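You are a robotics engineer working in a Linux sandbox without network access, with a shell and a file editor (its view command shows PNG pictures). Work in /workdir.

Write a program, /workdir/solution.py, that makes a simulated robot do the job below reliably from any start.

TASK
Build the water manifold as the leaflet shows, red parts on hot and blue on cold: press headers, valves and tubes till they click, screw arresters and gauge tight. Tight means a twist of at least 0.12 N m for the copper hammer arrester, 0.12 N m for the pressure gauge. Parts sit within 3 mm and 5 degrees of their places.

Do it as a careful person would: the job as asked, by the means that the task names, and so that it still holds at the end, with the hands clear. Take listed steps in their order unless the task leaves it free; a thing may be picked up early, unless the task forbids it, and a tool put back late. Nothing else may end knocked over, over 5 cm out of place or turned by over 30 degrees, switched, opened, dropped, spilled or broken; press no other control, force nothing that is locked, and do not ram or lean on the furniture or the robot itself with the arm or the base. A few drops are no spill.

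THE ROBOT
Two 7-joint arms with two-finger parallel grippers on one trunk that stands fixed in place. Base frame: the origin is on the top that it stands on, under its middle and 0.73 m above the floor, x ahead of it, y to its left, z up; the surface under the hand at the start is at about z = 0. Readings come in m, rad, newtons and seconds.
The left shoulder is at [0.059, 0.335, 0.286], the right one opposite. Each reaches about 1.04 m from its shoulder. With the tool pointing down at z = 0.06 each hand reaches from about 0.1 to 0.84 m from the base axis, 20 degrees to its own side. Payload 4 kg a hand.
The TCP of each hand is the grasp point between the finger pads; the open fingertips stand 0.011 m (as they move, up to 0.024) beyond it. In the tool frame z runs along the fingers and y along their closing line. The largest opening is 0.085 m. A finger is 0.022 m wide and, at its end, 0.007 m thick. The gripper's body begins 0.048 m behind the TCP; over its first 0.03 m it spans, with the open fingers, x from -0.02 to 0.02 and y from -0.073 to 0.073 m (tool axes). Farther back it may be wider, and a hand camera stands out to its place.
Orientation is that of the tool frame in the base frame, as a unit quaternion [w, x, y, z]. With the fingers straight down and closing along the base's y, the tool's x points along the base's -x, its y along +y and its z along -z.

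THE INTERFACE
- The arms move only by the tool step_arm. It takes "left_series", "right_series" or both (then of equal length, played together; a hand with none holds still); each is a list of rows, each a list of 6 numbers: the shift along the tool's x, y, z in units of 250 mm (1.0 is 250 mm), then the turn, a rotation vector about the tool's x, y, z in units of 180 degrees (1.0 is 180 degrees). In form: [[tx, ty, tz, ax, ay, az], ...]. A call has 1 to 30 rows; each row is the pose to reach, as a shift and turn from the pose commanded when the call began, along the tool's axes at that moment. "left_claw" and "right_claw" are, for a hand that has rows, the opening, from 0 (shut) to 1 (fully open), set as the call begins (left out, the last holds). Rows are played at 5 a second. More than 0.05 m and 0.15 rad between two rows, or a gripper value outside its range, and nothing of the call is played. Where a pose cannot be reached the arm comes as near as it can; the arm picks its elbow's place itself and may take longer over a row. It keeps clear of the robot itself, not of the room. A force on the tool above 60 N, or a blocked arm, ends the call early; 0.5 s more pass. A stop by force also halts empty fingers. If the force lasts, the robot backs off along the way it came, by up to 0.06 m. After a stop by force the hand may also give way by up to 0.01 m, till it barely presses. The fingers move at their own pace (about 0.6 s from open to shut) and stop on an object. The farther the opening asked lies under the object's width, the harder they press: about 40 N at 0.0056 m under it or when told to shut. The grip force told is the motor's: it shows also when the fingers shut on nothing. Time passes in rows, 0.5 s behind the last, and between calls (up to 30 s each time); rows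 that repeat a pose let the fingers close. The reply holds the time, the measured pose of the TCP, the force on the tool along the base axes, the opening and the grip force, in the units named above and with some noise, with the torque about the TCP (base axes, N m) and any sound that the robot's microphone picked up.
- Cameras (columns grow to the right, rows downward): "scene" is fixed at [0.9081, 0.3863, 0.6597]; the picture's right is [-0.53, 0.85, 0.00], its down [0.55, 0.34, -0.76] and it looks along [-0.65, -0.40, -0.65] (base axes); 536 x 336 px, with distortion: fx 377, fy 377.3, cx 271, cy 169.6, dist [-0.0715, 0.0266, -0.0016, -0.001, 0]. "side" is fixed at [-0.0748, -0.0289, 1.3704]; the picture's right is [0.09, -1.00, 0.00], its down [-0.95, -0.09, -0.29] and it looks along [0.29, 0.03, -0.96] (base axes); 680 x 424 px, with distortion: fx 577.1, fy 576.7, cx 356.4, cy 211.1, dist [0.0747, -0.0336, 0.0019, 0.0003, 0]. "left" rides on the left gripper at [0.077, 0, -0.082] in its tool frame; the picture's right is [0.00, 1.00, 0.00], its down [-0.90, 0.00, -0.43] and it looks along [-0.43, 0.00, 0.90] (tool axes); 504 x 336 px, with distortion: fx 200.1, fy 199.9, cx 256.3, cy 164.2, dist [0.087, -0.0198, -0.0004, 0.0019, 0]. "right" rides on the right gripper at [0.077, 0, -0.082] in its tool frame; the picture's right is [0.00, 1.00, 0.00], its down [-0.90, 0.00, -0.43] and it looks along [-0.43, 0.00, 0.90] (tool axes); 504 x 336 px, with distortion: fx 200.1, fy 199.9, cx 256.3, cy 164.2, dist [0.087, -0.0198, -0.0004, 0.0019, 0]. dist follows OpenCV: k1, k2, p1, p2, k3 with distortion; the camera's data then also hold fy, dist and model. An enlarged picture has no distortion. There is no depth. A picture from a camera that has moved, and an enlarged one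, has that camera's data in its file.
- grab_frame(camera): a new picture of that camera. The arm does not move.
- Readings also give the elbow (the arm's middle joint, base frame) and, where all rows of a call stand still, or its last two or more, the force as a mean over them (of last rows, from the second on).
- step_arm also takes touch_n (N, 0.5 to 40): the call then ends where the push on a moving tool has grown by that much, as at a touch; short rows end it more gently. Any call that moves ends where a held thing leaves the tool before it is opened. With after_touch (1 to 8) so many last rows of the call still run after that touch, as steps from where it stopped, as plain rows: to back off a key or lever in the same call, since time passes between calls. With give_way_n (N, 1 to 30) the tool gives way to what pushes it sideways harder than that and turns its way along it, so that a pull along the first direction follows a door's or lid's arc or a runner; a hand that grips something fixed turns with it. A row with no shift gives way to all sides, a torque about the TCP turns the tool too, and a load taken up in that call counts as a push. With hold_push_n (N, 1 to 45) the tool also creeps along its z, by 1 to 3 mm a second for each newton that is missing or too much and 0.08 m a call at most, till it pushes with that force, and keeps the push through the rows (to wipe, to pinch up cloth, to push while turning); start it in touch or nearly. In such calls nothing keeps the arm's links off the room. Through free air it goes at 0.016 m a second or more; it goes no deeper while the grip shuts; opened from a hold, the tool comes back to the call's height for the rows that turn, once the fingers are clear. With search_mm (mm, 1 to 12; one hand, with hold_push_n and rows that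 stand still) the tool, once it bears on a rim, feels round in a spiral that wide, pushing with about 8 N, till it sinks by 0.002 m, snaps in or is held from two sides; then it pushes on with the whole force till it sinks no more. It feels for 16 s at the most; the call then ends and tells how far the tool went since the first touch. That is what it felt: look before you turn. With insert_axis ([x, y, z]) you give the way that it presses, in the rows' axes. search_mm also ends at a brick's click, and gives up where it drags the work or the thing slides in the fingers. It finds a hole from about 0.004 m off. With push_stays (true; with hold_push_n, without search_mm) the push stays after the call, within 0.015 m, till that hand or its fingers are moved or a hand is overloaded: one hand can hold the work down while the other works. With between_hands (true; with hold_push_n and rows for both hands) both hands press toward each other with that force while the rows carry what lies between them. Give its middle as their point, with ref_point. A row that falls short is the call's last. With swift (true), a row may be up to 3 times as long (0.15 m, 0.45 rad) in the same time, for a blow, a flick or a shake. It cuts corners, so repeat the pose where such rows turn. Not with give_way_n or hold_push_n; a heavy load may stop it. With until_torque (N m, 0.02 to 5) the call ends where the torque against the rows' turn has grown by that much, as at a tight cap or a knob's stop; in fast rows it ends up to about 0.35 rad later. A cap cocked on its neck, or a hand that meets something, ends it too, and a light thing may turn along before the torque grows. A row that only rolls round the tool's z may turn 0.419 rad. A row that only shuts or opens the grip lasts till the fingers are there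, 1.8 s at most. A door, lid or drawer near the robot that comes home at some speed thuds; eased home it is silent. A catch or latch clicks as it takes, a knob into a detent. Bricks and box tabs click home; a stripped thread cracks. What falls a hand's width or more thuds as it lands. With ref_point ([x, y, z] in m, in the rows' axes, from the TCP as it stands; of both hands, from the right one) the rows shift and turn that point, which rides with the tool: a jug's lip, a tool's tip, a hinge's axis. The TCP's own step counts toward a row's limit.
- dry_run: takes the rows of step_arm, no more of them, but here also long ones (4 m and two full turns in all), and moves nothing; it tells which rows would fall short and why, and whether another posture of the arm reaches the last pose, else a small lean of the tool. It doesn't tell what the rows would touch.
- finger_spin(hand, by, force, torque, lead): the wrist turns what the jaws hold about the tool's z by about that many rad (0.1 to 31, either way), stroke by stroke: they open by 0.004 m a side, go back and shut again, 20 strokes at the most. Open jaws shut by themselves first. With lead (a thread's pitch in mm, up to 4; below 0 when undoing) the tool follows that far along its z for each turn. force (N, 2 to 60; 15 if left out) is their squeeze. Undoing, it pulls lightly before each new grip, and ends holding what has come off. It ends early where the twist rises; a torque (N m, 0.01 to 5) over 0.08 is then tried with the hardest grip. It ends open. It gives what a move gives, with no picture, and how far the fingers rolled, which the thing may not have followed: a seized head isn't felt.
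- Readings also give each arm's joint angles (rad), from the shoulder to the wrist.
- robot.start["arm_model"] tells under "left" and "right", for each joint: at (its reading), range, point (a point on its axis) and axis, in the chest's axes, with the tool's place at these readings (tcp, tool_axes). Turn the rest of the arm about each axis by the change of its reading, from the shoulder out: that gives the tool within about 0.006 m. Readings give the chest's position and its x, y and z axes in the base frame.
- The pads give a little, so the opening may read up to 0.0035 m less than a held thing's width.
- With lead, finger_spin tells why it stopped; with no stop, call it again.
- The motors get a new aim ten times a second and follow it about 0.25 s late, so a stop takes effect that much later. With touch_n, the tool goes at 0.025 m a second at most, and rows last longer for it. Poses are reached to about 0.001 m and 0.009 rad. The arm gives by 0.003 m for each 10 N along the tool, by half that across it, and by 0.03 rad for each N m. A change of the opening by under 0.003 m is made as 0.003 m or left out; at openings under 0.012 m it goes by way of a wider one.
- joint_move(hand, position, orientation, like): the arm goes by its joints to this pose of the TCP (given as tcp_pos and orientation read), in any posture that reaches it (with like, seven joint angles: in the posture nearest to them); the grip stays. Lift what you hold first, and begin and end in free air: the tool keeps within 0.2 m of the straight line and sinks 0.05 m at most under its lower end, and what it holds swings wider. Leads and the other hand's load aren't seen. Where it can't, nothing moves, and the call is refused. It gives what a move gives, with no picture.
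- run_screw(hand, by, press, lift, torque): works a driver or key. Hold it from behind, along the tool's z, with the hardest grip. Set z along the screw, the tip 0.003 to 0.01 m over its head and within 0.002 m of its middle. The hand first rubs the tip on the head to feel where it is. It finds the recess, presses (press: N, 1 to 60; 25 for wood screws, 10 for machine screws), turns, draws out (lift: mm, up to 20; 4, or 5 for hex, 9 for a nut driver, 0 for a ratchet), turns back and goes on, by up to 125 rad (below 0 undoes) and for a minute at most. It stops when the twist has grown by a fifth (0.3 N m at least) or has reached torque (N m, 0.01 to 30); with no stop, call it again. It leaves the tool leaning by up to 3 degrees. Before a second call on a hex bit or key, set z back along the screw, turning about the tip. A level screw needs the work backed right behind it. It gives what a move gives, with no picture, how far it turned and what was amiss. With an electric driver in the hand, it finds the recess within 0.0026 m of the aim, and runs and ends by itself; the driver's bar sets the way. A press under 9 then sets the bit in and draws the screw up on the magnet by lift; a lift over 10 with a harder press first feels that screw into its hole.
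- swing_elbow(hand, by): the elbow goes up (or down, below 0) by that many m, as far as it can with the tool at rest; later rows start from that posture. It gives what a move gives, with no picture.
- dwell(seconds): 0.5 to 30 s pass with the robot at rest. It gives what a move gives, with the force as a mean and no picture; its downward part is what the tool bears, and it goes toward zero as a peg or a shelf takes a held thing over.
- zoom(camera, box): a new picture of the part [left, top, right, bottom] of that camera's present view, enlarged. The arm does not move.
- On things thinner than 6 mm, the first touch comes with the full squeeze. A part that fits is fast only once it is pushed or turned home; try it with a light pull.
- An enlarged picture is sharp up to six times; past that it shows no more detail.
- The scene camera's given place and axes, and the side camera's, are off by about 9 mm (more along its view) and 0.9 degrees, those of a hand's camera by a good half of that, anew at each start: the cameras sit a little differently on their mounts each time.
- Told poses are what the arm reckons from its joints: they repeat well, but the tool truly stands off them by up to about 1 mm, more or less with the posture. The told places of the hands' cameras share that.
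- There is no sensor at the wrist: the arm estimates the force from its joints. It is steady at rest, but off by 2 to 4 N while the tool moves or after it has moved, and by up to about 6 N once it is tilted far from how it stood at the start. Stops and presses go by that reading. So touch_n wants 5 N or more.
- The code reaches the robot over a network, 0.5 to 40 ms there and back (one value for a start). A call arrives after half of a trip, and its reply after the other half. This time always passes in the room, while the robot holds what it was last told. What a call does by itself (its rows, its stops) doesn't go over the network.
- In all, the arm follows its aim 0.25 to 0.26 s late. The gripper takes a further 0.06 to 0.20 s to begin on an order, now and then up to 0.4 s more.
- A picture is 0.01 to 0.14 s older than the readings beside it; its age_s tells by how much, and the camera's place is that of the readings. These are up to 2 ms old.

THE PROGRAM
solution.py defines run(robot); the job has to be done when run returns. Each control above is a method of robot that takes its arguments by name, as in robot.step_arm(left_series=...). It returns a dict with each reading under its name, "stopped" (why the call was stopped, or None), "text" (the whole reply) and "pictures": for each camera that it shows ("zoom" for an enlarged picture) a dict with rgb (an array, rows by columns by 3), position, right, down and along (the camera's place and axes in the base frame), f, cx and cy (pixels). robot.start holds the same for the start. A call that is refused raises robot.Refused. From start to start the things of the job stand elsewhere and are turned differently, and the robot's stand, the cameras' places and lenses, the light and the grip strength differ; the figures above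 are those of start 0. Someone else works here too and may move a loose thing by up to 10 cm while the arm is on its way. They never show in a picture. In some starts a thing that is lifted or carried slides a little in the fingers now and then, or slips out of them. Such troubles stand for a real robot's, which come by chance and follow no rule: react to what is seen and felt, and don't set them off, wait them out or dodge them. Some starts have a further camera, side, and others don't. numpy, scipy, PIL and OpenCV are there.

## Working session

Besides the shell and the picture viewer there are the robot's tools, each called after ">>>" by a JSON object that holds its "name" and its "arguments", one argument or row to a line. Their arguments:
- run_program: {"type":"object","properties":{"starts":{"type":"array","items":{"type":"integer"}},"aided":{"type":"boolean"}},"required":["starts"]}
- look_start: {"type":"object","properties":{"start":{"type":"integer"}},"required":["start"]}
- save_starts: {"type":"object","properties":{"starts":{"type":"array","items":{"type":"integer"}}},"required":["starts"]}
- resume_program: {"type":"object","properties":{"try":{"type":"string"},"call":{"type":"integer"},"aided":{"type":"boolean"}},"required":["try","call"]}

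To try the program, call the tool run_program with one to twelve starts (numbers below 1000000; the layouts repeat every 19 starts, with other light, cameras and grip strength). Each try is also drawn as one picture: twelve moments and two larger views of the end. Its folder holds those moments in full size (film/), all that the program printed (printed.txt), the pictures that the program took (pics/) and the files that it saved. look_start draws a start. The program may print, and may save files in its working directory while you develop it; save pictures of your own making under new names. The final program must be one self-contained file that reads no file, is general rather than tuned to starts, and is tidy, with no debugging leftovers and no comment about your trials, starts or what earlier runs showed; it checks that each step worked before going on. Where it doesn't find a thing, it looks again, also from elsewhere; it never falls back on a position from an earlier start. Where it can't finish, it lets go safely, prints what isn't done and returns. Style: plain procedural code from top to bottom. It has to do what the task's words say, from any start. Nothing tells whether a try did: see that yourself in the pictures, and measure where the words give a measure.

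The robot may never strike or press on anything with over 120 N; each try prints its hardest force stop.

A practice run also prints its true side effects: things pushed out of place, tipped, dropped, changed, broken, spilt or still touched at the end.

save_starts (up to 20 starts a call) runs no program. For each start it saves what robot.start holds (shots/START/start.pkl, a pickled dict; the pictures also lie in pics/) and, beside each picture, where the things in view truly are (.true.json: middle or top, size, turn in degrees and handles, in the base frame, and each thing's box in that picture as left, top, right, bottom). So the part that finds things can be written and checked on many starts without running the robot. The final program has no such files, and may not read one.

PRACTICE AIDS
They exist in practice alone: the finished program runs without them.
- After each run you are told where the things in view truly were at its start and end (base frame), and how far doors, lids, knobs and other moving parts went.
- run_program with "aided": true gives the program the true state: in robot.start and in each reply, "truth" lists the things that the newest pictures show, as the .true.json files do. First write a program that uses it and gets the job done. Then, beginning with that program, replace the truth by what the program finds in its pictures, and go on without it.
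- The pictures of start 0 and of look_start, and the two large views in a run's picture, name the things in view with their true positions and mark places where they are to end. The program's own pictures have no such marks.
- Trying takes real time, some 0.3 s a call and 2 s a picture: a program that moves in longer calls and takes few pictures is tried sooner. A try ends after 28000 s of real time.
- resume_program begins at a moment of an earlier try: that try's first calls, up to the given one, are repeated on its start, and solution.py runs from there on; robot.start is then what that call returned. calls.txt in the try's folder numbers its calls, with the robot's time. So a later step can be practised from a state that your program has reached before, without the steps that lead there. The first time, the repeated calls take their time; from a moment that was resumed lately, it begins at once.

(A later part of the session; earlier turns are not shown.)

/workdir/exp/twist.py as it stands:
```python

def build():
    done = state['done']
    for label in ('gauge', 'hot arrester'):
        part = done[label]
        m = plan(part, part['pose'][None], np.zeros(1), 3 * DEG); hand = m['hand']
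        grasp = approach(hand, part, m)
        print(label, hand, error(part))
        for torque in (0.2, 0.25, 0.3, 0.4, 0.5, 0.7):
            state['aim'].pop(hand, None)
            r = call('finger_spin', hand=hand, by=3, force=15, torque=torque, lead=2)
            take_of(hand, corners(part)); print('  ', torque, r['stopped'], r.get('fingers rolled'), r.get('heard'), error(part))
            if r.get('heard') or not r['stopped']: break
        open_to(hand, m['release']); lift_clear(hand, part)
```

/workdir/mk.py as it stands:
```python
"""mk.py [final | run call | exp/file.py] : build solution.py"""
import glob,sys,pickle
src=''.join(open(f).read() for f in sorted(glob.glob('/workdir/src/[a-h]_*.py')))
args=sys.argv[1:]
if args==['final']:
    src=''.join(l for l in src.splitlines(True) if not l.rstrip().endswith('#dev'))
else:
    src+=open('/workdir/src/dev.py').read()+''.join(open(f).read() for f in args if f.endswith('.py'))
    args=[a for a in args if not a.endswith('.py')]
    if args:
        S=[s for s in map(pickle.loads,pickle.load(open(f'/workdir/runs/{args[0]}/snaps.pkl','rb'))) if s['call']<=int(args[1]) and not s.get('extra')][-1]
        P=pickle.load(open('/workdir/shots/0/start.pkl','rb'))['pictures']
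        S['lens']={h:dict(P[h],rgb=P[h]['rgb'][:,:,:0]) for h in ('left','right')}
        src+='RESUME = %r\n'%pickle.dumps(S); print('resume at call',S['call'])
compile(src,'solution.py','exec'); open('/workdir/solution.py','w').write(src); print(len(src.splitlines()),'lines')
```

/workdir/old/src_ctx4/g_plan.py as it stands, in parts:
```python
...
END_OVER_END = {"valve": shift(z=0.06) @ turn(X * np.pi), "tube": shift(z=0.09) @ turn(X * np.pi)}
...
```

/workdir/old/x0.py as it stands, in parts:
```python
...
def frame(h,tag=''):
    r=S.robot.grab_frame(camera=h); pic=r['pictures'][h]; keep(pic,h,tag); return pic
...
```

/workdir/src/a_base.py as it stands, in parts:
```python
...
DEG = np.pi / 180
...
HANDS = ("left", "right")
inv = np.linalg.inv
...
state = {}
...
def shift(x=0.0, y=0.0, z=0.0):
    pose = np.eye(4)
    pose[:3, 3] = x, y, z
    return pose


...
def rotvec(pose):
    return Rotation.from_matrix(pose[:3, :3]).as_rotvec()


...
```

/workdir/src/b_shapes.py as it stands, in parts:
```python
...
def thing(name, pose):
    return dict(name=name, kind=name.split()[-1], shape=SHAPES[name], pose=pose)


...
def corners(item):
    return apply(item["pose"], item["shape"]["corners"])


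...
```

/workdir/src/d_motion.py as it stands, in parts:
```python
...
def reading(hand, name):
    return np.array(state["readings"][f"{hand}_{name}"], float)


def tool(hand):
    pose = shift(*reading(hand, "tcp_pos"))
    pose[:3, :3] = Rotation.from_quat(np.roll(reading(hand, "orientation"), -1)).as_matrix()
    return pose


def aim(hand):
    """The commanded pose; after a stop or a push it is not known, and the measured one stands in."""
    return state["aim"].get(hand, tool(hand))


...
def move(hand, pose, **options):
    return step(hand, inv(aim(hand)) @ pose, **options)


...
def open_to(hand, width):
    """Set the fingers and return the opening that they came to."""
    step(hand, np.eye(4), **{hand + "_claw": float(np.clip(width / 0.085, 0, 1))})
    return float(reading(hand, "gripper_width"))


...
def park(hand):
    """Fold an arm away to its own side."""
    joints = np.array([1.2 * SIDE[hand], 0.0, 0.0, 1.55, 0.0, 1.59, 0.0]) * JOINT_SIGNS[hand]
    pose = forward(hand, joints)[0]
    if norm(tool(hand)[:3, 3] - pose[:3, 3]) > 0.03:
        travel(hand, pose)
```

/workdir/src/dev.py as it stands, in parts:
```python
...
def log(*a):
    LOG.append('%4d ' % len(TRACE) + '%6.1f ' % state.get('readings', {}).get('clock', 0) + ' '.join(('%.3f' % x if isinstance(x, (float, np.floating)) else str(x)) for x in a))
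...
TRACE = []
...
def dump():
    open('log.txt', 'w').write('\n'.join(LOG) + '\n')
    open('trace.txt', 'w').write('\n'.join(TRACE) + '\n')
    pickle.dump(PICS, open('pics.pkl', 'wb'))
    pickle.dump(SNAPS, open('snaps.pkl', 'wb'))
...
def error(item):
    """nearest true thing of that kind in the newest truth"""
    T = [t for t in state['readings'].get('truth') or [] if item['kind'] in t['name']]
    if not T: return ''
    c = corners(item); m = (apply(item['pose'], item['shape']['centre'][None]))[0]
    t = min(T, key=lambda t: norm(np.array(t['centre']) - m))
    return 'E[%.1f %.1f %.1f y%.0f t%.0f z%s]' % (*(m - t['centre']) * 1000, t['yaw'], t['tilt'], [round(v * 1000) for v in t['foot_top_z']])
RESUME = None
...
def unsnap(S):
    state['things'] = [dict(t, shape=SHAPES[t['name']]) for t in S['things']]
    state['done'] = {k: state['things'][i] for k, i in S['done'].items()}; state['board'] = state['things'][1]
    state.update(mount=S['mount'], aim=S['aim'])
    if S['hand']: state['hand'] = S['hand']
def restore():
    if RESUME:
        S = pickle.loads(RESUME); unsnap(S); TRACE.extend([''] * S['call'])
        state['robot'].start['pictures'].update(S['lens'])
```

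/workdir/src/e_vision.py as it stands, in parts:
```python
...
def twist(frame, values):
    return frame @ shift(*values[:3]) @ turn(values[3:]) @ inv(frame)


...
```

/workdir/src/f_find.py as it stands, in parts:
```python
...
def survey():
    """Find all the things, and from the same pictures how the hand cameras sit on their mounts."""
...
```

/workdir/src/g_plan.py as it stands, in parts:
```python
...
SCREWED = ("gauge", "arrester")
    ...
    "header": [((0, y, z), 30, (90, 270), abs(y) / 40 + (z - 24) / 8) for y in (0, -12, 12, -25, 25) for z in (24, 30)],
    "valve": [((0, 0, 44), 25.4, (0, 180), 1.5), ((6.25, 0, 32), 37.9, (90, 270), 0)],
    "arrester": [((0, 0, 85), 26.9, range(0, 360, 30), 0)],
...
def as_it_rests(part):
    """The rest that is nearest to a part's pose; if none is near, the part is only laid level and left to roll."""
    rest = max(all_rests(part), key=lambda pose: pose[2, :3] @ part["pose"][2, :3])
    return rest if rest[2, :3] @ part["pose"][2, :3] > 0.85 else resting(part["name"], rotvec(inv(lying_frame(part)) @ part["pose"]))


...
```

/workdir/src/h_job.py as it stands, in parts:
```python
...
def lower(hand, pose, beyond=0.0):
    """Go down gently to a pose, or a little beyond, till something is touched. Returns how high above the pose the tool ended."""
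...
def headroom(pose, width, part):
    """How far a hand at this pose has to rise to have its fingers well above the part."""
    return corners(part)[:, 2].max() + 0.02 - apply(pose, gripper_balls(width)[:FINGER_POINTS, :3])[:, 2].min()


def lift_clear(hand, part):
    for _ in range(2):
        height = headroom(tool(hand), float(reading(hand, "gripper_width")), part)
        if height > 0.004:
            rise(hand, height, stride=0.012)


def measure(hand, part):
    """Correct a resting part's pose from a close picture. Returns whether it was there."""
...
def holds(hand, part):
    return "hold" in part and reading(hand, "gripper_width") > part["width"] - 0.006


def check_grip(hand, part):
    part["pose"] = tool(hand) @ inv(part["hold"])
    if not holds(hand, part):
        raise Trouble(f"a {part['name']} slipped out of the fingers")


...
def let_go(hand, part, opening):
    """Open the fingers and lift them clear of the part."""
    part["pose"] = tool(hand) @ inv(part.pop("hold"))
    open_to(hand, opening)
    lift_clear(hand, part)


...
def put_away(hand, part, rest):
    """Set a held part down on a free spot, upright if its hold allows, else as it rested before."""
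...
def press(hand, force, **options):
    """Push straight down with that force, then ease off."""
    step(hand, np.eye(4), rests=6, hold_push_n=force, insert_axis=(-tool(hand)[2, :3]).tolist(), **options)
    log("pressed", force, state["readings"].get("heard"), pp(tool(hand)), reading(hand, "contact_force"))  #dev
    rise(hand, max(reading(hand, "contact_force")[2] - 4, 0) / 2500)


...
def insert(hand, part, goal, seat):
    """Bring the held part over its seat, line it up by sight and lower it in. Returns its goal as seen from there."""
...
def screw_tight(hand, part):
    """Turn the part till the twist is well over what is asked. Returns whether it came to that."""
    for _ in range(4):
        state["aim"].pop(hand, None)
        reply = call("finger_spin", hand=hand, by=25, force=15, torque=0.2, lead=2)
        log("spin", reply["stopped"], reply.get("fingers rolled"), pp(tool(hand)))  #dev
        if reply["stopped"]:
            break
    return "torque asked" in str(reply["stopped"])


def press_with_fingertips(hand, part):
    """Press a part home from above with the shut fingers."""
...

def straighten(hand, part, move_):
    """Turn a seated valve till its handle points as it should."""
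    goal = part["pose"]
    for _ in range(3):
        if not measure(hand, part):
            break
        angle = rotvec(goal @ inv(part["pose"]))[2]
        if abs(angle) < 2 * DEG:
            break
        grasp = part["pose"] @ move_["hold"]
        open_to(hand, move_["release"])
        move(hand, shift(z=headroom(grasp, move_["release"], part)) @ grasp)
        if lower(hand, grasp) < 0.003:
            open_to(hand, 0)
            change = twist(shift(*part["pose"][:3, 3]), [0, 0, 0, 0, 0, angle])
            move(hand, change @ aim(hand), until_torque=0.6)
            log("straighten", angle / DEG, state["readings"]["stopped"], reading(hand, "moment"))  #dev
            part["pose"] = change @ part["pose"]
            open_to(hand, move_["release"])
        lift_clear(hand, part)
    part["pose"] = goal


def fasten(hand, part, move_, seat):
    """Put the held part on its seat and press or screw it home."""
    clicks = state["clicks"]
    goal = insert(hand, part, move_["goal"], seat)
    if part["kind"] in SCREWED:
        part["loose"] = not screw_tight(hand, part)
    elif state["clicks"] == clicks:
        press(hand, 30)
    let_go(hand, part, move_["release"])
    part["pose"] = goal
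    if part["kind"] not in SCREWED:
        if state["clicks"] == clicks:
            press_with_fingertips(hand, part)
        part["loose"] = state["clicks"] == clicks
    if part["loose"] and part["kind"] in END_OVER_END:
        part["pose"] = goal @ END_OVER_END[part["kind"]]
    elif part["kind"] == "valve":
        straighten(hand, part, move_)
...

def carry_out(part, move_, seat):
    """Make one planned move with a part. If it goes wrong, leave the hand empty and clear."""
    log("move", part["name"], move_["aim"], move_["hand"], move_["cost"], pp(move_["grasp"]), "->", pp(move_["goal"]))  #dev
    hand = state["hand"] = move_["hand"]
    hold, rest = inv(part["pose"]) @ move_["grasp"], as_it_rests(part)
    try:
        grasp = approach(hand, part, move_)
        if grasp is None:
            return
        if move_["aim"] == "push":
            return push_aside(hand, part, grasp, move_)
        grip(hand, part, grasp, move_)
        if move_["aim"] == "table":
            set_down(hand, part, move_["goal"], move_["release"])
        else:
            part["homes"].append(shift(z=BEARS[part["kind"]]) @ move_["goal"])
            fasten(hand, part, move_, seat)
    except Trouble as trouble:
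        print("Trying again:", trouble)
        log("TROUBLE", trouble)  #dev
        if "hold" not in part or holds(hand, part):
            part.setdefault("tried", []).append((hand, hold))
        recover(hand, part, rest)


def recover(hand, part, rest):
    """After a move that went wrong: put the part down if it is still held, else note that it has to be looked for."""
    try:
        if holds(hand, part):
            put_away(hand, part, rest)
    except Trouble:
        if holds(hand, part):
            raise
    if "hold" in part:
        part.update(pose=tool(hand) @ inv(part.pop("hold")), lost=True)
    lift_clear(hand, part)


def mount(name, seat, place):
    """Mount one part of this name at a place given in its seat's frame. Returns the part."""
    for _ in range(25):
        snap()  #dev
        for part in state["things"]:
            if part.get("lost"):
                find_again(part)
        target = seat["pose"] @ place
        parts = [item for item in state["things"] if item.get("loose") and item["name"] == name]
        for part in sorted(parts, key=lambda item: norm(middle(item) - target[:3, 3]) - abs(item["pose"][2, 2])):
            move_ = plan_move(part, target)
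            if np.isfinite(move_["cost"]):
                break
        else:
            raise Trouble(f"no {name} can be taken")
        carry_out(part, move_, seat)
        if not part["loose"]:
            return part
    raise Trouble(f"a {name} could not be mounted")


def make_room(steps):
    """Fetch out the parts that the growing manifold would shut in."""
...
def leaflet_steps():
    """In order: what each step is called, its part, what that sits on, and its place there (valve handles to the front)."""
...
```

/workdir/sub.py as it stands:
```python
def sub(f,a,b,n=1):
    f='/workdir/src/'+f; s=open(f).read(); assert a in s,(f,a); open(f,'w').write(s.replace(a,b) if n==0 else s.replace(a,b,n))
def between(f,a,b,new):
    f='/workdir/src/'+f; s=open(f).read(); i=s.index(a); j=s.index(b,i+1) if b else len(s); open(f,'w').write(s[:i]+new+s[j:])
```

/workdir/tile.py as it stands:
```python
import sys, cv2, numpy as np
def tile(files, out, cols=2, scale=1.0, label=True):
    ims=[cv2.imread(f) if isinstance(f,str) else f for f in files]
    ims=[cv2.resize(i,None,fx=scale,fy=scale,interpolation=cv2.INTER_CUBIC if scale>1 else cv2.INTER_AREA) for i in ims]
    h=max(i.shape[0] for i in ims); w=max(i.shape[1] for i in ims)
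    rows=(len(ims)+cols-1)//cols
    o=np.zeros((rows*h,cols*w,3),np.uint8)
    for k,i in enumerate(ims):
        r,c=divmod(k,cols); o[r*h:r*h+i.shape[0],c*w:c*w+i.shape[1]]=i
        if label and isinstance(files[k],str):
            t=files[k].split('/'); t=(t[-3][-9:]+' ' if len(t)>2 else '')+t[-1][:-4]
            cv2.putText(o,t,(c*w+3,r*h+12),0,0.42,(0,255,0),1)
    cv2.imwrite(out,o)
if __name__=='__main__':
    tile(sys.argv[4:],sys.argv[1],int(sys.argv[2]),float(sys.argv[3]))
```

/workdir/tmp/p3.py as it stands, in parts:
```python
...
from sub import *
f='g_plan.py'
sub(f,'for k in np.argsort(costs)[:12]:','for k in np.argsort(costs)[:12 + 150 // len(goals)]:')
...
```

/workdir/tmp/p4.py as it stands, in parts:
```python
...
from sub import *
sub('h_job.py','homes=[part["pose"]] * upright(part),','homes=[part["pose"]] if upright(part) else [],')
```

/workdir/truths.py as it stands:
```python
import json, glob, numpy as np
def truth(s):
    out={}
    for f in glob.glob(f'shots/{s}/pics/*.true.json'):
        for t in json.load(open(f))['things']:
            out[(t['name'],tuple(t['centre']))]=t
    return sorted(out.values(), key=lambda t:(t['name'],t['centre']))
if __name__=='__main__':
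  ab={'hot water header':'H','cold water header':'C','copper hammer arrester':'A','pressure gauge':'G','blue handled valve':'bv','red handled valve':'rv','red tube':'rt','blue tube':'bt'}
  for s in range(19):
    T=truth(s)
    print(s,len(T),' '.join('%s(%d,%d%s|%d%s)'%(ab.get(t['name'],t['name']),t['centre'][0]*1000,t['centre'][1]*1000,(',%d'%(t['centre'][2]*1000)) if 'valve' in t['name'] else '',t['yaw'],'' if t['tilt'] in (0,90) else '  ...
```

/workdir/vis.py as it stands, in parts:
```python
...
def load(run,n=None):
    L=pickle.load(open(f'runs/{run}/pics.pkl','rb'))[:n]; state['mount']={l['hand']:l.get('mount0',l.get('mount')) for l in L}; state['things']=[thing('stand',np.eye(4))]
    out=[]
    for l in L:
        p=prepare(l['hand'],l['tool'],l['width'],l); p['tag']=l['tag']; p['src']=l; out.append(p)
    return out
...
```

```bash
cd /workdir && cat sub.py && python - <<'E'
from sub import *
import re
between('h_job.py','def straighten(','def carry_out(','''def straighten(hand, part, move_):
    """Turn a valve that sits loose on its stub till its handle points as it should; once it has clicked it is locked."""
    goal = part["pose"]
    for _ in range(3):
        angle = rotvec(goal @ inv(part["pose"]))[2] if measure(hand, part) else 0
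        if abs(angle) < 2 * DEG:
            break
        grasp = part["pose"] @ move_["hold"]
        move(hand, shift(z=headroom(grasp, move_["release"], part)) @ grasp)
        if lower(hand, grasp) < 0.003:
            open_to(hand, 0)
            change = twist(shift(*part["pose"][:3, 3]), [0, 0, 0, 0, 0, angle])
            move(hand, change @ aim(hand))
            log("straighten", angle / DEG, state["readings"]["stopped"], reading(hand, "moment"))  #dev
            part["pose"] = change @ part["pose"]
            open_to(hand, move_["release"])
        lift_clear(hand, part)
    part["pose"] = goal


def fasten(hand, part, move_, seat):
    """Put the held part on its seat and press or screw it home."""
    clicks = state["clicks"]
    goal = insert(hand, part, move_["goal"], seat)
    may_be_turned = part["kind"] == "valve" and move_["width"] < 0.03
    if part["kind"] in SCREWED:
        part["loose"] = not screw_tight(hand, part)
    elif state["clicks"] == clicks and not may_be_turned:
        press(hand, 30)
    let_go(hand, part, move_["release"])
    part["pose"] = goal
    if part["kind"] not in SCREWED:
        if state["clicks"] == clicks and may_be_turned:
            straighten(hand, part, move_)
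        if state["clicks"] == clicks:
            press_with_fingertips(hand, part)
        part["loose"] = state["clicks"] == clicks
    if part["loose"] and part["kind"] in END_OVER_END:
        part["pose"] = goal @ END_OVER_END[part["kind"]]
    log("fastened", part["name"], not part["loose"], error(part))  #dev


''')
sub('h_job.py','torque=0.2,','torque=0.3,')
sub('g_plan.py','((0, 0, 44), 25.4, (0, 180), 1.5)','((0, 0, 44), 25.4, (0, 180), 5)')
between('h_job.py','def recover(','def mount(','''def recover(hand, part, rest):
    """After a move that went wrong: put the part down if it is still held, else note that it has to be looked for."""
    try:
        if holds(hand, part):
            put_away(hand, part, rest)
    except Trouble:
        if holds(hand, part):
            check_grip(hand, part)
            lower(hand, shift(z=-corners(part)[:, 2].min()) @ tool(hand), beyond=0.005)
            open_to(hand, part["width"] + 0.01)
    if "hold" in part:
        part.update(pose=tool(hand) @ inv(part.pop("hold")), lost=True)
    lift_clear(hand, part)


''')
s=open('src/h_job.py').read()
s=s[:s.index('def build():')]+'''def build(done):
    if done: return resume_build(done)  #dev
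    survey()
    make_room(leaflet_steps())
    done["board"] = state["board"]
    for label, name, seat, place in leaflet_steps():
        done[label] = mount(name, done[seat], place)


def camera_mount(hand):
    """Where a hand camera is told to sit in its tool's frame."""
    lens = state["robot"].start["pictures"][hand]
    eye = shift(*lens["position"])
    eye[:3, :3] = Rotation.from_matrix(np.c_[lens["right"], lens["down"], lens["along"]]).as_matrix()
    return inv(tool(hand)) @ eye


def run(robot):
    state.clear()
    state.update(robot=robot, readings=dict(robot.start), aim={}, clicks=0, things=[thing("stand", np.eye(4))])
    done = {}
    state["done"] = done  #dev
    if not restore():  #dev
        pass  #dev
    state["mount"] = {hand: camera_mount(hand) for hand in HANDS}
    try:
        build(done)
    except (Trouble, robot.Refused) as trouble:
        print("Stopped:", trouble)
    finally: dump()  #dev
    for hand in HANDS:
        try:
            for part in [item for item in state["things"] if "hold" in item]:
                recover(state["hand"], part, as_it_rests(part))
            park(hand)
        except (Trouble, robot.Refused) as trouble:
            print(f"The {hand} arm is not parked:", trouble)
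    missing = [label for label, *_ in leaflet_steps() if label not in done]
    print("Not done: " + ", ".join(missing) if missing else "The manifold is built.")
    dump()  #dev
'''
s=s.replace('''    if not restore():  #dev
        pass  #dev
    state["mount"] = {hand: camera_mount(hand) for hand in HANDS}
''','''    restore(0)  #dev
    state["mount"] = {hand: camera_mount(hand) for hand in HANDS}
    restore(1)  #dev
''')
s=re.sub(r"\ba (\{part\['name'\]\}|\{name\})",r"the \1",s)
open('src/h_job.py','w').write(s)
d=open('src/dev.py').read()
d=d[:d.index('def restore():')]+'''def restore(stage):
    if RESUME:
        S = pickle.loads(RESUME)
        if stage == 0: state['robot'].start['pictures'].update(S['lens']); return
        done = state['done']; unsnap(S); done.update(state['done']); state['done'] = done; TRACE.extend([''] * S['call'])
def resume_build(done):
    for label, name, seat, place in leaflet_steps():
        if label not in done: done[label] = mount(name, done[seat], place)
'''
open('src/dev.py','w').write(d)
E
grep -n "Trouble(" src/*.py | cut -c1-150; python mk.py; cat exp/twist.py | head -30; cat t4.py
```

```text
def sub(f,a,b,n=1):
    f='/workdir/src/'+f; s=open(f).read(); assert a in s,(f,a); open(f,'w').write(s.replace(a,b) if n==0 else s.replace(a,b,n))
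def between(f,a,b,new):
    f='/workdir/src/'+f; s=open(f).read(); i=s.index(a); j=s.index(b,i+1) if b else len(s); open(f,'w').write(s[:i]+new+s[j:])
src/a_base.py:19:class Trouble(Exception):
src/d_motion.py:172:        raise Trouble(f"the {hand} arm was stopped on its way: {reply['stopped']}")
src/d_motion.py:179:        raise Trouble(f"the {hand} hand met something on its way")
src/d_motion.py:207:    raise Trouble(f"no clear way for the {hand} arm")
src/f_find.py:190:    raise Trouble("the board was not found")
src/h_job.py:71:        raise Trouble(f"the {part['name']} was not found again")
src/h_job.py:97:        raise Trouble(f"the fingers met something beside the {part['name']}")
src/h_job.py:107:        raise Trouble(f"the grip on the {part['name']} failed")
src/h_job.py:121:        raise Trouble(f"the {part['name']} slipped out of the fingers")
src/h_job.py:152:        raise Trouble(f"the spot for the {part['name']} was not free")
src/h_job.py:165:    raise Trouble(f"there is no free spot for the {part['name']}")
src/h_job.py:230:    raise Trouble(f"the {part['name']} would not go onto its seat")
src/h_job.py:356:            raise Trouble(f"no {name} can be taken")
src/h_job.py:360:    raise Trouble(f"the {name} could not be mounted")
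1781 lines

def build():
    done = state['done']
    for label in ('gauge', 'hot arrester'):
        part = done[label]
        m = plan(part, part['pose'][None], np.zeros(1), 3 * DEG); hand = m['hand']
        grasp = approach(hand, part, m)
        print(label, hand, error(part))
        for torque in (0.2, 0.25, 0.3, 0.4, 0.5, 0.7):
            state['aim'].pop(hand, None)
            r = call('finger_spin', hand=hand, by=3, force=15, torque=torque, lead=2)
            take_of(hand, corners(part)); print('  ', torque, r['stopped'], r.get('fingers rolled'), r.get('heard'), error(part))
            if r.get('heard') or not r['stopped']: break
        open_to(hand, m['release']); lift_clear(hand, part)
exec(open('/workdir/vis.py').read())
exec(open('/workdir/tmp/world.py').read())
def code(m): return 'NONE' if m['cost']>100 else '%s%.0f%s'%(m['hand'][0].upper(),m['cost'],{'place':'','push':'P','table':'>' if m['goal'][2,2]>0.9 else '~'}[m['aim']])
def carry_out(part,m,seat):
    line.append(part['name'][0]+part['kind'][0]+code(m)); part['pose']=m['goal']; state['hand']=m['hand']; part['loose']=m['aim']!='place'
snap=lambda *a:0
if __name__=='__main__':
  for s in map(int,sys.argv[1:]):
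    world(s); state.pop('hand',None); line=[]; t0=time.time(); done={'board':state['board']}
    make_room(leaflet_steps()); line.append('|')
    for label,name,seat,place in leaflet_steps():
        try: done[label]=mount(name,done[seat],place)
        except Trouble as e:
            line.append('FAIL(%s)'%label*any(t.get('loose') and t['name']==name for t in state['things'])); done[label]=thing(name,done[seat]['pose']@place); state['things'].append(done[label])
    print(s,' '.join(line),'%.0fs'%(time.time()-t0),flush=True)
```

```bash
cd /workdir && cat tmp/world.py; cat vis.py; ls runs; python - <<'E'
import json
T=json.load(open('shots/0/pics/000_side.true.json')) if __import__('os').path.exists('shots/0/pics/000_side.true.json') else None
import glob
print(glob.glob('shots/0/pics/*'))
for f in glob.glob('shots/0/pics/*.true.json'):
    T=json.load(open(f)); T=T if isinstance(T,list) else T.get('things',T)
    print(f,[t['name'] for t in T])
E
```

```text
SIDEFLIP={}
def world(s):
    T=truth(s); yb=[t['centre'][1] for t in T if t['name']=='red tube'][0]-0.315
    B=thing('board',shift(0.285,yb)); state['board']=B
    W=[thing('stand',np.eye(4)),B,thing('leaflet',B['pose']@LEAFLET_PLACE),thing('neighbours',B['pose'])]
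    for c,y in (('red',0.315),('blue',-0.315)):
        W.append(thing('rack',shift(0.3,yb+y))); W+=[dict(thing(c+' tube',shift(0.3+x/1000,yb+y,0.006)),loose=True) for x in RACK_SLOTS]
    for t in T:
        n=t['name']; c=np.array(t['centre']); a=t['yaw']*DEG
        if 'tube' in n: continue
        if 'header' in n:
            name=('red' if 'hot' in n else 'blue')+' header'
            R=rests(name)[0] if c[2]>0.02 else rests(name)[1+SIDEFLIP.get(s,0)]
            pose=turn(Z*(a+np.pi/2))@R
        elif 'valve' in n:
            name=n.split()[0]+' valve'; pose=rests(name)[1]; h=pose[:3,0]; pose=turn(Z*(a-np.arctan2(h[1],h[0])))@pose
        elif 'gauge' in n: name='gauge'; pose=np.eye(4)
        else: name='arrester'; pose=np.eye(4) if c[2]>0.03 else turn(Z*a)@rests(name)[1]
        it=dict(thing(name,pose),loose=True); m=middle(it); it['pose']=shift(*(c-m)[:2])@pose; W.append(it)
    state['things']=W; return B['pose']
import pickle,sys,glob,os
os.chdir('/workdir')
for f in sorted(glob.glob('src/[a-h]_*.py'))+['src/dev.py']: exec(compile(open(f).read(),f,'exec'))
from tile import tile
from truths import truth
def load(run,n=None):
    L=pickle.load(open(f'runs/{run}/pics.pkl','rb'))[:n]; state['mount']={l['hand']:l.get('mount0',l.get('mount')) for l in L}; state['things']=[thing('stand',np.eye(4))]
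    out=[]
    for l in L:
        p=prepare(l['hand'],l['tool'],l['width'],l); p['tag']=l['tag']; p['src']=l; out.append(p)
    return out
def draw(p,things=(),cls=False):
    im=np.ascontiguousarray(p['raw'][:,:,::-1])
    if cls:
        pal=dict(red=(0,0,255),copper=(0,110,255),brass=(0,255,255),wood=(0,120,0),blue=(255,0,0),dark=(120,0,120),white=(255,255,255))
        st=np.stack([p['colours'][k]*(0.6 if k in('table','wood') else 1) for k in pal],-1)
        im=(np.array(list(pal.values()))[st.argmax(-1)]*np.stack([p['colours'][k] for k in pal],-1).max(-1)[...,None]/255).astype(np.uint8)
    for t in things:
        for s in t['shape']['solids']:
            h=cv2.convexHull((project(p,apply(t['pose'],s['points'])).clip(-2000,2000)*16).astype(np.int32))
            cv2.polylines(im,[h],True,(0,255,0),1,cv2.LINE_AA,4)
    return im
002_start0
003_start0
004_start0
005_start0
007_start0
008_start0
008_start19
008_start38
009_start0
009_start38
010_start0
011_start12
011_start15
011_start2
011_start24
011_start37
011_start4
012_start0
013_start0
014_start0
015_start0
016_start0
017_start0
017_start12
017_start2
017_start4
017_start6
017_start9
018_start0
018_start15
018_start2
018_start4
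018_start6
018_start9
019_start0
019_start15
019_start2
019_start4
019_start6
019_start9
020_start0
021_start0
['shots/0/pics/000_scene.png', 'shots/0/pics/000_left.json', 'shots/0/pics/000_left.png', 'shots/0/pics/000_side.true.json', 'shots/0/pics/000_scene.json', 'shots/0/pics/000_scene.true.json', 'shots/0/pics/000_right.true.json', 'shots/0/pics/000_right.png', 'shots/0/pics/000_left.true.json', 'shots/0/pics/000_side.json', 'shots/0/pics/000_right.json', 'shots/0/pics/000_side.png']
shots/0/pics/000_side.true.json ['hot water header', 'cold water header', 'copper hammer arrester', 'copper hammer arrester', 'pressure gauge', 'blue handled valve', 'blue handled valve', 'blue handled valve', 'red handled valve', 'red handled valve', 'red handled valve', 'red tube', 'red tube', 'red tube', 'blue tube', 'blue tube']
shots/0/pics/000_scene.true.json ['hot water header', 'cold water header', 'copper hammer arrester', 'copper hammer arrester', 'pressure gauge', 'blue handled valve', 'blue handled valve', 'blue handled valve', 'red handled valve', 'red handled valve', 'red handled valve', 'red tube', 'red tube', 'red tube', 'blue tube', 'blue tube']
shots/0/pics/000_right.true.json ['hot water header', 'cold water header', 'copper hammer arrester', 'copper hammer arrester', 'pressure gauge', 'blue handled valve', 'blue handled valve', 'blue handled valve', 'red handled valve', 'red handled valve', 'red handled valve', 'red tube', 'red tube', 'red tube', 'blue tube', 'blue tube']
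shots/0/pics/000_left.true.json ['hot water header', 'cold water header', 'copper hammer arrester', 'copper hammer arrester', 'pressure gauge', 'blue handled valve', 'blue handled valve', 'blue handled valve', 'red handled valve', 'red handled valve', 'red handled valve', 'red tube', 'red tube', 'red tube', 'blue tube', 'blue tube']
```

```bash
cd /workdir && (timeout 560 python t4.py 12 13 16 > tmp/t4.txt 2>&1 &) ; timeout 570 python mock.py 12 5 0.01 2>&1 | tail -12; cat tmp/t4.txt
```

```text
Trying again: the right hand met something on its way
Trying again: the arrester slipped out of the fingers
Trying again: the right arm was stopped on its way: the held thing left the tool
Trying again: the left hand met something on its way
Trying again: the red valve slipped out of the fingers
Stopped: no red valve can be taken
Not done: red valve 3, blue tube 1, blue tube 2, blue tube 3, red tube 1, red tube 2, red tube 3
12 767 calls 10 done 209s
12 | bhL0 rhR1 ggR0 aaR2> aaR0 aaL4> aaL0 bvR4> bvL1 bvL3> bvL0 bvL3> bvL1 rvL8~ rvL3> rvL1 rvL6~ rvL2> rvL3 rvL2> rvL7 btL0 btL0 btL0 rtL0 rtL0 rtL0 22s
13 | bhL0 rhL6> rhR2 ggR0 aaR11~ aaR2> aaR0 aaL4> aaL0 bvL7> bvL1 bvL3> bvL0 bvL8~ bvL2> bvL1 rvR8> rvR0 rvL3> rvL3  btL0 btL0 btL0 rtL0 rtL0 rtL0 24s
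16 | bhL0 rhL0 ggL0 aaL2> aaL0 aaL2> aaL1 bvL4> bvL1 bvL7> bvL1 bvL4> bvL1 rvR9~ rvR4> rvL1 rvL8~ rvL2> rvL0 rvR8> rvL2 btL0 btL0 btL0 rtL2 rtL0 rtL0 22s
```

```bash
cd /workdir && grep -v "measure\|hold\|seat\|touch\|grip\|pressed" tmp/mock12.txt | tail -12 | cut -c1-200
```

```text
 666 1114.0 move red valve table left 2.473 (420.4 277.0 25.4 | 128.0 -50.0 180.0) -> (435.0 417.0 0.0 | -40.0 0.0 0.0)
 676 1132.0 set down red valve -0.000
 678 1136.0 move red valve place left 7.329 (433.5 418.3 58.0 | -40.0 -8.0 180.0) -> (242.0 309.5 52.0 | 180.0 0.0 0.0)
 701 1176.0 fingertips -5.000
 702 1178.0 fastened red valve False 
 702 1178.0 move red valve table left 3.949 (235.7 331.6 97.5 | 90.0 55.0 180.0) -> (420.0 443.0 12.6 | 30.0 17.0 90.0)
 716 1204.0 set down red valve -0.000
 718 1208.0 move red valve table left 2.127 (446.9 408.3 26.8 | 120.0 -40.0 180.0) -> (435.0 417.0 0.0 | -40.0 0.0 0.0)
 731 1232.0 set down red valve 0.000
 733 1236.0 move red valve place left 7.329 (433.5 418.3 58.0 | -40.0 -8.0 180.0) -> (242.0 309.5 52.0 | 180.0 0.0 0.0)
 741 1250.0 TROUBLE the red valve slipped out of the fingers
 766 1268.0 found again red valve False (640.9 429.3 12.6 | 75.8 17.0 90.0) 
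```

```bash
cd /workdir && python mk.py
```

```text
1781 lines
```

>>> {"name": "run_program", "arguments": {
  "starts": [2,6,9,12,13,18],
  "aided": true
}}

```text
start 2: the program ran to its end; ended at 1254 s after 513 calls; force stops 0; side effects: none; picture: runs/022_start2/film.png
truly, at the start (base frame, m): hot water header middle [0.425, 0.054, 0.026], turned -88.0 degrees; cold water header middle [0.481, 0.037, 0.026], turned -91.0 degrees; copper hammer arrester middle [0.314, 0.217, 0.014], turned 12.0 degrees; copper hammer arrester middle [0.477, -0.142, 0.05], turned 101.0 degrees; pressure gauge middle [0.556, -0.267, 0.024], turned -177.0 degrees; blue handled valve middle [0.438, -0.295, 0.011], turned -6.0 degrees; blue handled valve middle [0.436, -0.192, 0.011], turned 12.0 degrees; blue handled valve middle [0.211, -0.415, 0.011], turned -43.0 degrees; red handled valve middle [0.416, 0.238, 0.011], turned 82.0 degrees; red handled valve middle [0.179, 0.117, 0.012], turned -35.0 degrees; red handled valve middle [0.544, 0.322, 0.011], turned -130.0 degrees; red tube middle [0.24, 0.342, 0.051], turned -90.0 degrees; red tube middle [0.3, 0.342, 0.051], turned -90.0 degrees; red tube middle [0.36, 0.342, 0.051], turned -90.0 degrees; blue tube middle [0.24, -0.288, 0.051], turned -90.0 degrees; blue tube middle [0.3, -0.288, 0.051], turned -90.0 degrees
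truly, at the end (base frame, m): hot water header middle [0.242, 0.027, 0.044], turned -90.0 degrees; cold water header middle [0.328, 0.027, 0.044], turned -90.0 degrees; copper hammer arrester middle [0.242, -0.056, 0.102], turned -88.0 degrees; copper hammer arrester middle [0.328, -0.028, 0.102], turned 125.0 degrees; pressure gauge middle [0.328, -0.083, 0.076], turned -109.0 degrees; blue handled valve middle [0.322, 0.082, 0.082], turned -90.0 degrees; blue handled valve middle [0.322, 0.027, 0.082], turned -90.0 degrees; blue handled valve middle [0.322, 0.137, 0.082], turned -91.0 degrees; red handled valve middle [0.236, 0.054, 0.082], turned -89.0 degrees; red handled valve middle [0.236, -0.001, 0.082], turned -89.0 degrees; red handled valve middle [0.236, 0.109, 0.082], turned -89.0 degrees; red tube middle [0.242, -0.001, 0.139], turned -91.0 degrees; red tube middle [0.242, 0.054, 0.139], turned 180.0 degrees; red tube middle [0.242, 0.109, 0.139], turned -151.0 degrees; blue tube middle [0.328, 0.137, 0.139], turned -120.0 degrees; blue tube middle [0.328, 0.027, 0.139], turned -30.0 degrees
The manifold is built.

start 6: the program ran to its end; ended at 1498 s after 563 calls; force stops 0; side effects: none; picture: runs/022_start6/film.png
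truly, at the start (base frame, m): hot water header middle [0.408, 0.037, 0.026], turned -89.0 degrees; cold water header middle [0.456, 0.093, 0.026], turned -90.0 degrees; copper hammer arrester middle [0.266, 0.317, 0.014], turned 156.0 degrees; copper hammer arrester middle [0.475, -0.268, 0.014], turned 147.0 degrees; pressure gauge middle [0.296, -0.103, 0.024], turned -159.0 degrees; blue handled valve middle [0.462, -0.136, 0.011], turned -176.0 degrees; blue handled valve middle [0.311, -0.183, 0.011], turned 76.0 degrees; blue handled valve middle [0.171, -0.057, 0.011], turned 155.0 degrees; red handled valve middle [0.049, 0.195, 0.011], turned 177.0 degrees; red handled valve middle [0.371, 0.306, 0.011], turned 28.0 degrees; red handled valve middle [0.151, 0.266, 0.011], turned 15.0 degrees; red tube middle [0.24, 0.392, 0.051], turned -90.0 degrees; red tube middle [0.3, 0.392, 0.051], turned -90.0 degrees; red tube middle [0.36, 0.392, 0.051], turned -90.0 degrees; blue tube middle [0.24, -0.238, 0.051], turned -90.0 degrees; blue tube middle [0.3, -0.238, 0.051], turned -90.0 degrees
truly, at the end (base frame, m): hot water header middle [0.242, 0.077, 0.044], turned -90.0 degrees; cold water header middle [0.328, 0.077, 0.044], turned -90.0 degrees; copper hammer arrester middle [0.328, 0.022, 0.102], turned 121.0 degrees; copper hammer arrester middle [0.242, -0.006, 0.102], turned -178.0 degrees; pressure gauge middle [0.328, -0.033, 0.076], turned -171.0 degrees; blue handled valve middle [0.322, 0.077, 0.082], turned -90.0 degrees; blue handled valve middle [0.322, 0.187, 0.082], turned -90.0 degrees; blue handled valve middle [0.322, 0.132, 0.082], turned -91.0 degrees; red handled valve middle [0.236, 0.104, 0.082], turned -90.0 degrees; red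 handled valve middle [0.236, 0.16, 0.082], turned -91.0 degrees; red handled valve middle [0.236, 0.049, 0.082], turned -90.0 degrees; red tube middle [0.242, 0.049, 0.139], turned -77.0 degrees; red tube middle [0.242, 0.104, 0.139], turned 180.0 degrees; red tube middle [0.242, 0.159, 0.139], turned 180.0 degrees; blue tube middle [0.328, 0.187, 0.139], turned -59.0 degrees; blue tube middle [0.328, 0.077, 0.139], turned 0.0 degrees
Trying again: no clear way for the left arm
The manifold is built.

start 9: the program ran to its end; ended at 1797 s after 750 calls; force stops 0; side effects: none; picture: runs/022_start9/film.png
truly, at the start (base frame, m): hot water header middle [0.39, 0.024, 0.026], turned -85.0 degrees; cold water header middle [0.471, 0.027, 0.026], turned -90.0 degrees; copper hammer arrester middle [0.322, 0.242, 0.014], turned 151.0 degrees; copper hammer arrester middle [0.352, -0.248, 0.014], turned 2.0 degrees; pressure gauge middle [0.444, -0.32, 0.024], turned 58.0 degrees; blue handled valve middle [0.27, -0.37, 0.011], turned -155.0 degrees; blue handled valve middle [0.374, -0.162, 0.013], turned 70.0 degrees; blue handled valve middle [0.214, -0.199, 0.011], turned 32.0 degrees; red handled valve middle [0.179, 0.324, 0.011], turned 70.0 degrees; red handled valve middle [0.141, 0.182, 0.011], turned -156.0 degrees; red handled valve middle [0.446, 0.335, 0.011], turned -32.0 degrees; red tube middle [0.24, 0.342, 0.051], turned -90.0 degrees; red tube middle [0.3, 0.342, 0.051], turned -90.0 degrees; red tube middle [0.36, 0.342, 0.051], turned -90.0 degrees; blue tube middle [0.24, -0.288, 0.051], turned -90.0 degrees; blue tube middle [0.3, -0.288, 0.051], turned -90.0 degrees
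truly, at the end (base frame, m): hot water header middle [0.242, 0.027, 0.044], turned -90.0 degrees; cold water header middle [0.328, 0.027, 0.044], turned -90.0 degrees; copper hammer arrester middle [0.242, -0.055, 0.102], turned -147.0 degrees; copper hammer arrester middle [0.328, -0.028, 0.102], turned 143.0 degrees; pressure gauge middle [0.328, -0.083, 0.076], turned 135.0 degrees; blue handled valve middle [0.322, 0.137, 0.082], turned -90.0 degrees; blue handled valve middle [0.322, 0.027, 0.082], turned -91.0 degrees; blue handled valve middle [0.322, 0.082, 0.082], turned -91.0 degrees; red handled valve middle [0.236, 0.054, 0.082], turned -89.0 degrees; red handled valve middle [0.236, 0.0, 0.082], turned -90.0 degrees; red handled valve middle [0.236, 0.109, 0.082], turned -89.0 degrees; red tube middle [0.242, 0.0, 0.139], turned -60.0 degrees; red tube middle [0.242, 0.055, 0.139], turned 179.0 degrees; red tube middle [0.242, 0.11, 0.139], turned -120.0 degrees; blue tube middle [0.328, 0.137, 0.139], turned -120.0 degrees; blue tube middle [0.328, 0.027, 0.139], turned -90.0 degrees
Trying again: the right arm was stopped on its way: stopped (right hand): the held thing left the tool; the commanded pose is now the measured one
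Trying again: the right arm was stopped on its way: stopped (right hand): the held thing left the tool; the commanded pose is now the measured one
Trying again: the left arm was stopped on its way: stopped (left hand): the held thing left the tool; the commanded pose is now the measured one
Trying again: the left arm was stopped on its way: stopped (left hand): the held thing left the tool; the commanded pose is now the measured one
Trying again: the left arm was stopped on its way: stopped (left hand): the held thing left the tool; the commanded pose is now the measured one
The manifold is built.

start 12: the program ran to its end; ended at 2411 s after 934 calls; force stops 0; side effects: none; picture: runs/022_start12/film.png
truly, at the start (base frame, m): hot water header middle [0.423, 0.171, 0.026], turned -92.0 degrees; cold water header middle [0.482, 0.216, 0.026], turned -92.0 degrees; copper hammer arrester middle [0.167, 0.416, 0.014], turned -7.0 degrees; copper hammer arrester middle [0.43, -0.047, 0.014], turned 105.0 degrees; pressure gauge middle [0.489, -0.151, 0.024], turned 155.0 degrees; blue handled valve middle [0.119, -0.049, 0.011], turned 117.0 degrees; blue handled valve middle [0.146, 0.19, 0.011], turned 109.0 degrees; blue handled valve middle [0.526, -0.057, 0.011], turned -2.0 degrees; red handled valve middle [0.321, 0.483, 0.011], turned 100.0 degrees; red handled valve middle [0.426, 0.437, 0.011], turned -44.0 degrees; red handled valve middle [0.521, 0.495, 0.011], turned 166.0 degrees; red tube middle [0.24, 0.542, 0.051], turned -90.0 degrees; red tube middle [0.3, 0.542, 0.051], turned -90.0 degrees; red tube middle [0.36, 0.542, 0.051], turned -90.0 degrees; blue tube middle [0.24, -0.088, 0.051], turned -90.0 degrees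; blue tube middle [0.3, -0.088, 0.051], turned -90.0 degrees
truly, at the end (base frame, m): hot water header middle [0.242, 0.227, 0.044], turned -90.0 degrees; cold water header middle [0.328, 0.227, 0.044], turned -90.0 degrees; copper hammer arrester middle [0.242, 0.144, 0.102], turned -109.0 degrees; copper hammer arrester middle [0.328, 0.172, 0.102], turned 120.0 degrees; pressure gauge middle [0.328, 0.117, 0.076], turned -173.0 degrees; blue handled valve middle [0.322, 0.282, 0.082], turned -91.0 degrees; blue handled valve middle [0.322, 0.227, 0.082], turned -90.0 degrees; blue handled valve middle [0.322, 0.337, 0.082], turned -89.0 degrees; red handled valve middle [0.236, 0.199, 0.082], turned -90.0 degrees; red handled valve middle [0.236, 0.254, 0.082], turned -89.0 degrees; red handled valve middle [0.236, 0.31, 0.082], turned -91.0 degrees; red tube middle [0.242, 0.199, 0.139], turned -150.0 degrees; red tube middle [0.242, 0.254, 0.139], turned -90.0 degrees; red tube middle [0.242, 0.309, 0.139], turned -120.0 degrees; blue tube middle [0.328, 0.337, 0.139], turned -60.0 degrees; blue tube middle [0.328, 0.227, 0.139], turned -59.0 degrees
Trying again: the left arm was stopped on its way: stopped (left hand): the held thing left the tool; the commanded pose is now the measured one
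Trying again: the red valve slipped out of the fingers
Trying again: the red valve slipped out of the fingers
Trying again: the right arm was stopped on its way: stopped (right hand): the held thing left the tool; the commanded pose is now the measured one
The manifold is built.

start 13: the program ran to its end; ended at 1888 s after 758 calls; force stops 0; side effects: none; picture: runs/022_start13/film.png
truly, at the start (base frame, m): hot water header middle [0.394, 0.057, 0.015], turned 86.0 degrees; cold water header middle [0.471, 0.227, 0.026], turned -90.0 degrees; copper hammer arrester middle [0.402, 0.385, 0.014], turned 88.0 degrees; copper hammer arrester middle [0.183, 0.12, 0.014], turned -80.0 degrees; pressure gauge middle [0.464, -0.155, 0.024], turned 11.0 degrees; blue handled valve middle [0.303, -0.004, 0.011], turned -66.0 degrees; blue handled valve middle [0.172, -0.152, 0.011], turned -52.0 degrees; blue handled valve middle [0.354, -0.161, 0.011], turned 7.0 degrees; red handled valve middle [0.167, 0.32, 0.011], turned -19.0 degrees; red handled valve middle [0.457, 0.422, 0.011], turned 168.0 degrees; red tube middle [0.24, 0.542, 0.051], turned -90.0 degrees; red tube middle [0.3, 0.542, 0.051], turned -90.0 degrees; red tube middle [0.36, 0.542, 0.051], turned -90.0 degrees; blue tube middle [0.24, -0.088, 0.051], turned -90.0 degrees; blue tube middle [0.3, -0.088, 0.051], turned -90.0 degrees; blue tube middle [0.36, -0.088, 0.051], turned -90.0 degrees
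truly, at the end (base frame, m): hot water header middle [0.242, 0.227, 0.044], turned -90.0 degrees; cold water header middle [0.328, 0.227, 0.044], turned -90.0 degrees; copper hammer arrester middle [0.242, 0.145, 0.102], turned 1.0 degrees; copper hammer arrester middle [0.328, 0.172, 0.102], turned -34.0 degrees; pressure gauge middle [0.328, 0.117, 0.076], turned 42.0 degrees; blue handled valve middle [0.322, 0.227, 0.082], turned -89.0 degrees; blue handled valve middle [0.322, 0.337, 0.082], turned -91.0 degrees; blue handled valve middle [0.322, 0.282, 0.082], turned -89.0 degrees; red handled valve middle [0.236, 0.2, 0.082], turned -91.0 degrees; red handled valve middle [0.236, 0.254, 0.082], turned -89.0 degrees; red handled valve middle [0.236, 0.31, 0.082], turned -91.0 degrees; red tube middle [0.242, 0.2, 0.139], turned -150.0 degrees; red tube middle [0.242, 0.255, 0.139], turned -118.0 degrees; red tube middle [0.242, 0.31, 0.139], turned -90.0 degrees; blue tube middle [0.328, 0.337, 0.139], turned -60.0 degrees; blue tube middle [0.328, 0.227, 0.139], turned -39.0 degrees
Trying again: the right arm was stopped on its way: stopped (right hand): the held thing left the tool; the commanded pose is now the measured one
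Trying again: the red header slipped out of the fingers
Trying again: the left arm was stopped on its way: stopped (left hand): the held thing left the tool; the commanded pose is now the measured one
Trying again: the left arm was stopped on its way: stopped (left hand): the held thing left the tool; the commanded pose is now the measured one
The manifold is built.

start 18: the program ran to its end; ended at 303 s after 113 calls; force stops 0; side effects: none; picture: runs/022_start18/film.png
truly, at the start (base frame, m): hot water header middle [0.383, 0.43, 0.026], turned -90.0 degrees; cold water header middle [0.467, 0.426, 0.026], turned -94.0 degrees; copper hammer arrester middle [0.077, 0.62, 0.014], turned -78.0 degrees; copper hammer arrester middle [0.3, 0.178, 0.014], turned 175.0 degrees; pressure gauge middle [0.485, 0.087, 0.024], turned -130.0 degrees; blue handled valve middle [0.182, 0.318, 0.011], turned -13.0 degrees; blue handled valve middle [0.234, 0.048, 0.011], turned -179.0 degrees; blue handled valve middle [0.43, 0.227, 0.011], turned -78.0 degrees; red handled valve middle [0.117, 0.504, 0.011], turned 21.0 degrees; red handled valve middle [0.181, 0.389, 0.011], turned -11.0 degrees; red handled valve middle [0.389, 0.612, 0.011], turned 152.0 degrees; red tube middle [0.24, 0.742, 0.051], turned -90.0 degrees; red tube middle [0.3, 0.742, 0.051], turned -90.0 degrees; red tube middle [0.36, 0.742, 0.051], turned -90.0 degrees; blue tube middle [0.24, 0.112, 0.051], turned -90.0 degrees; blue tube middle [0.3, 0.112, 0.051], turned -90.0 degrees
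truly, at the end (base frame, m): hot water header middle [0.383, 0.43, 0.026], turned -90.0 degrees; cold water header middle [0.466, 0.427, 0.026], turned -93.0 degrees; copper hammer arrester middle [0.077, 0.62, 0.014], turned -78.0 degrees; copper hammer arrester middle [0.3, 0.178, 0.014], turned 175.0 degrees; pressure gauge middle [0.485, 0.087, 0.024], turned -130.0 degrees; blue handled valve middle [0.182, 0.318, 0.011], turned -13.0 degrees; blue handled valve middle [0.234, 0.048, 0.011], turned -179.0 degrees; blue handled valve middle [0.43, 0.227, 0.011], turned -78.0 degrees; red handled valve middle [0.117, 0.504, 0.011], turned 21.0 degrees; red handled valve middle [0.181, 0.389, 0.011], turned -11.0 degrees; red handled valve middle [0.389, 0.612, 0.011], turned 152.0 degrees; red tube middle [0.24, 0.742, 0.051], turned -90.0 degrees; red tube middle [0.3, 0.742, 0.051], turned -90.0 degrees; red tube middle [0.36, 0.742, 0.051], turned -90.0 degrees; blue tube middle [0.24, 0.112, 0.051], turned -90.0 degrees; blue tube middle [0.3, 0.112, 0.051], turned -90.0 degrees
Stopped: no blue header can be taken
Not done: blue header, red header, gauge, cold arrester, hot arrester, blue valve 1, blue valve 2, blue valve 3, red valve 1, red valve 2, red valve 3, blue tube 1, blue tube 2, blue tube 3, red tube 1, red tube 2, red tube 3
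```

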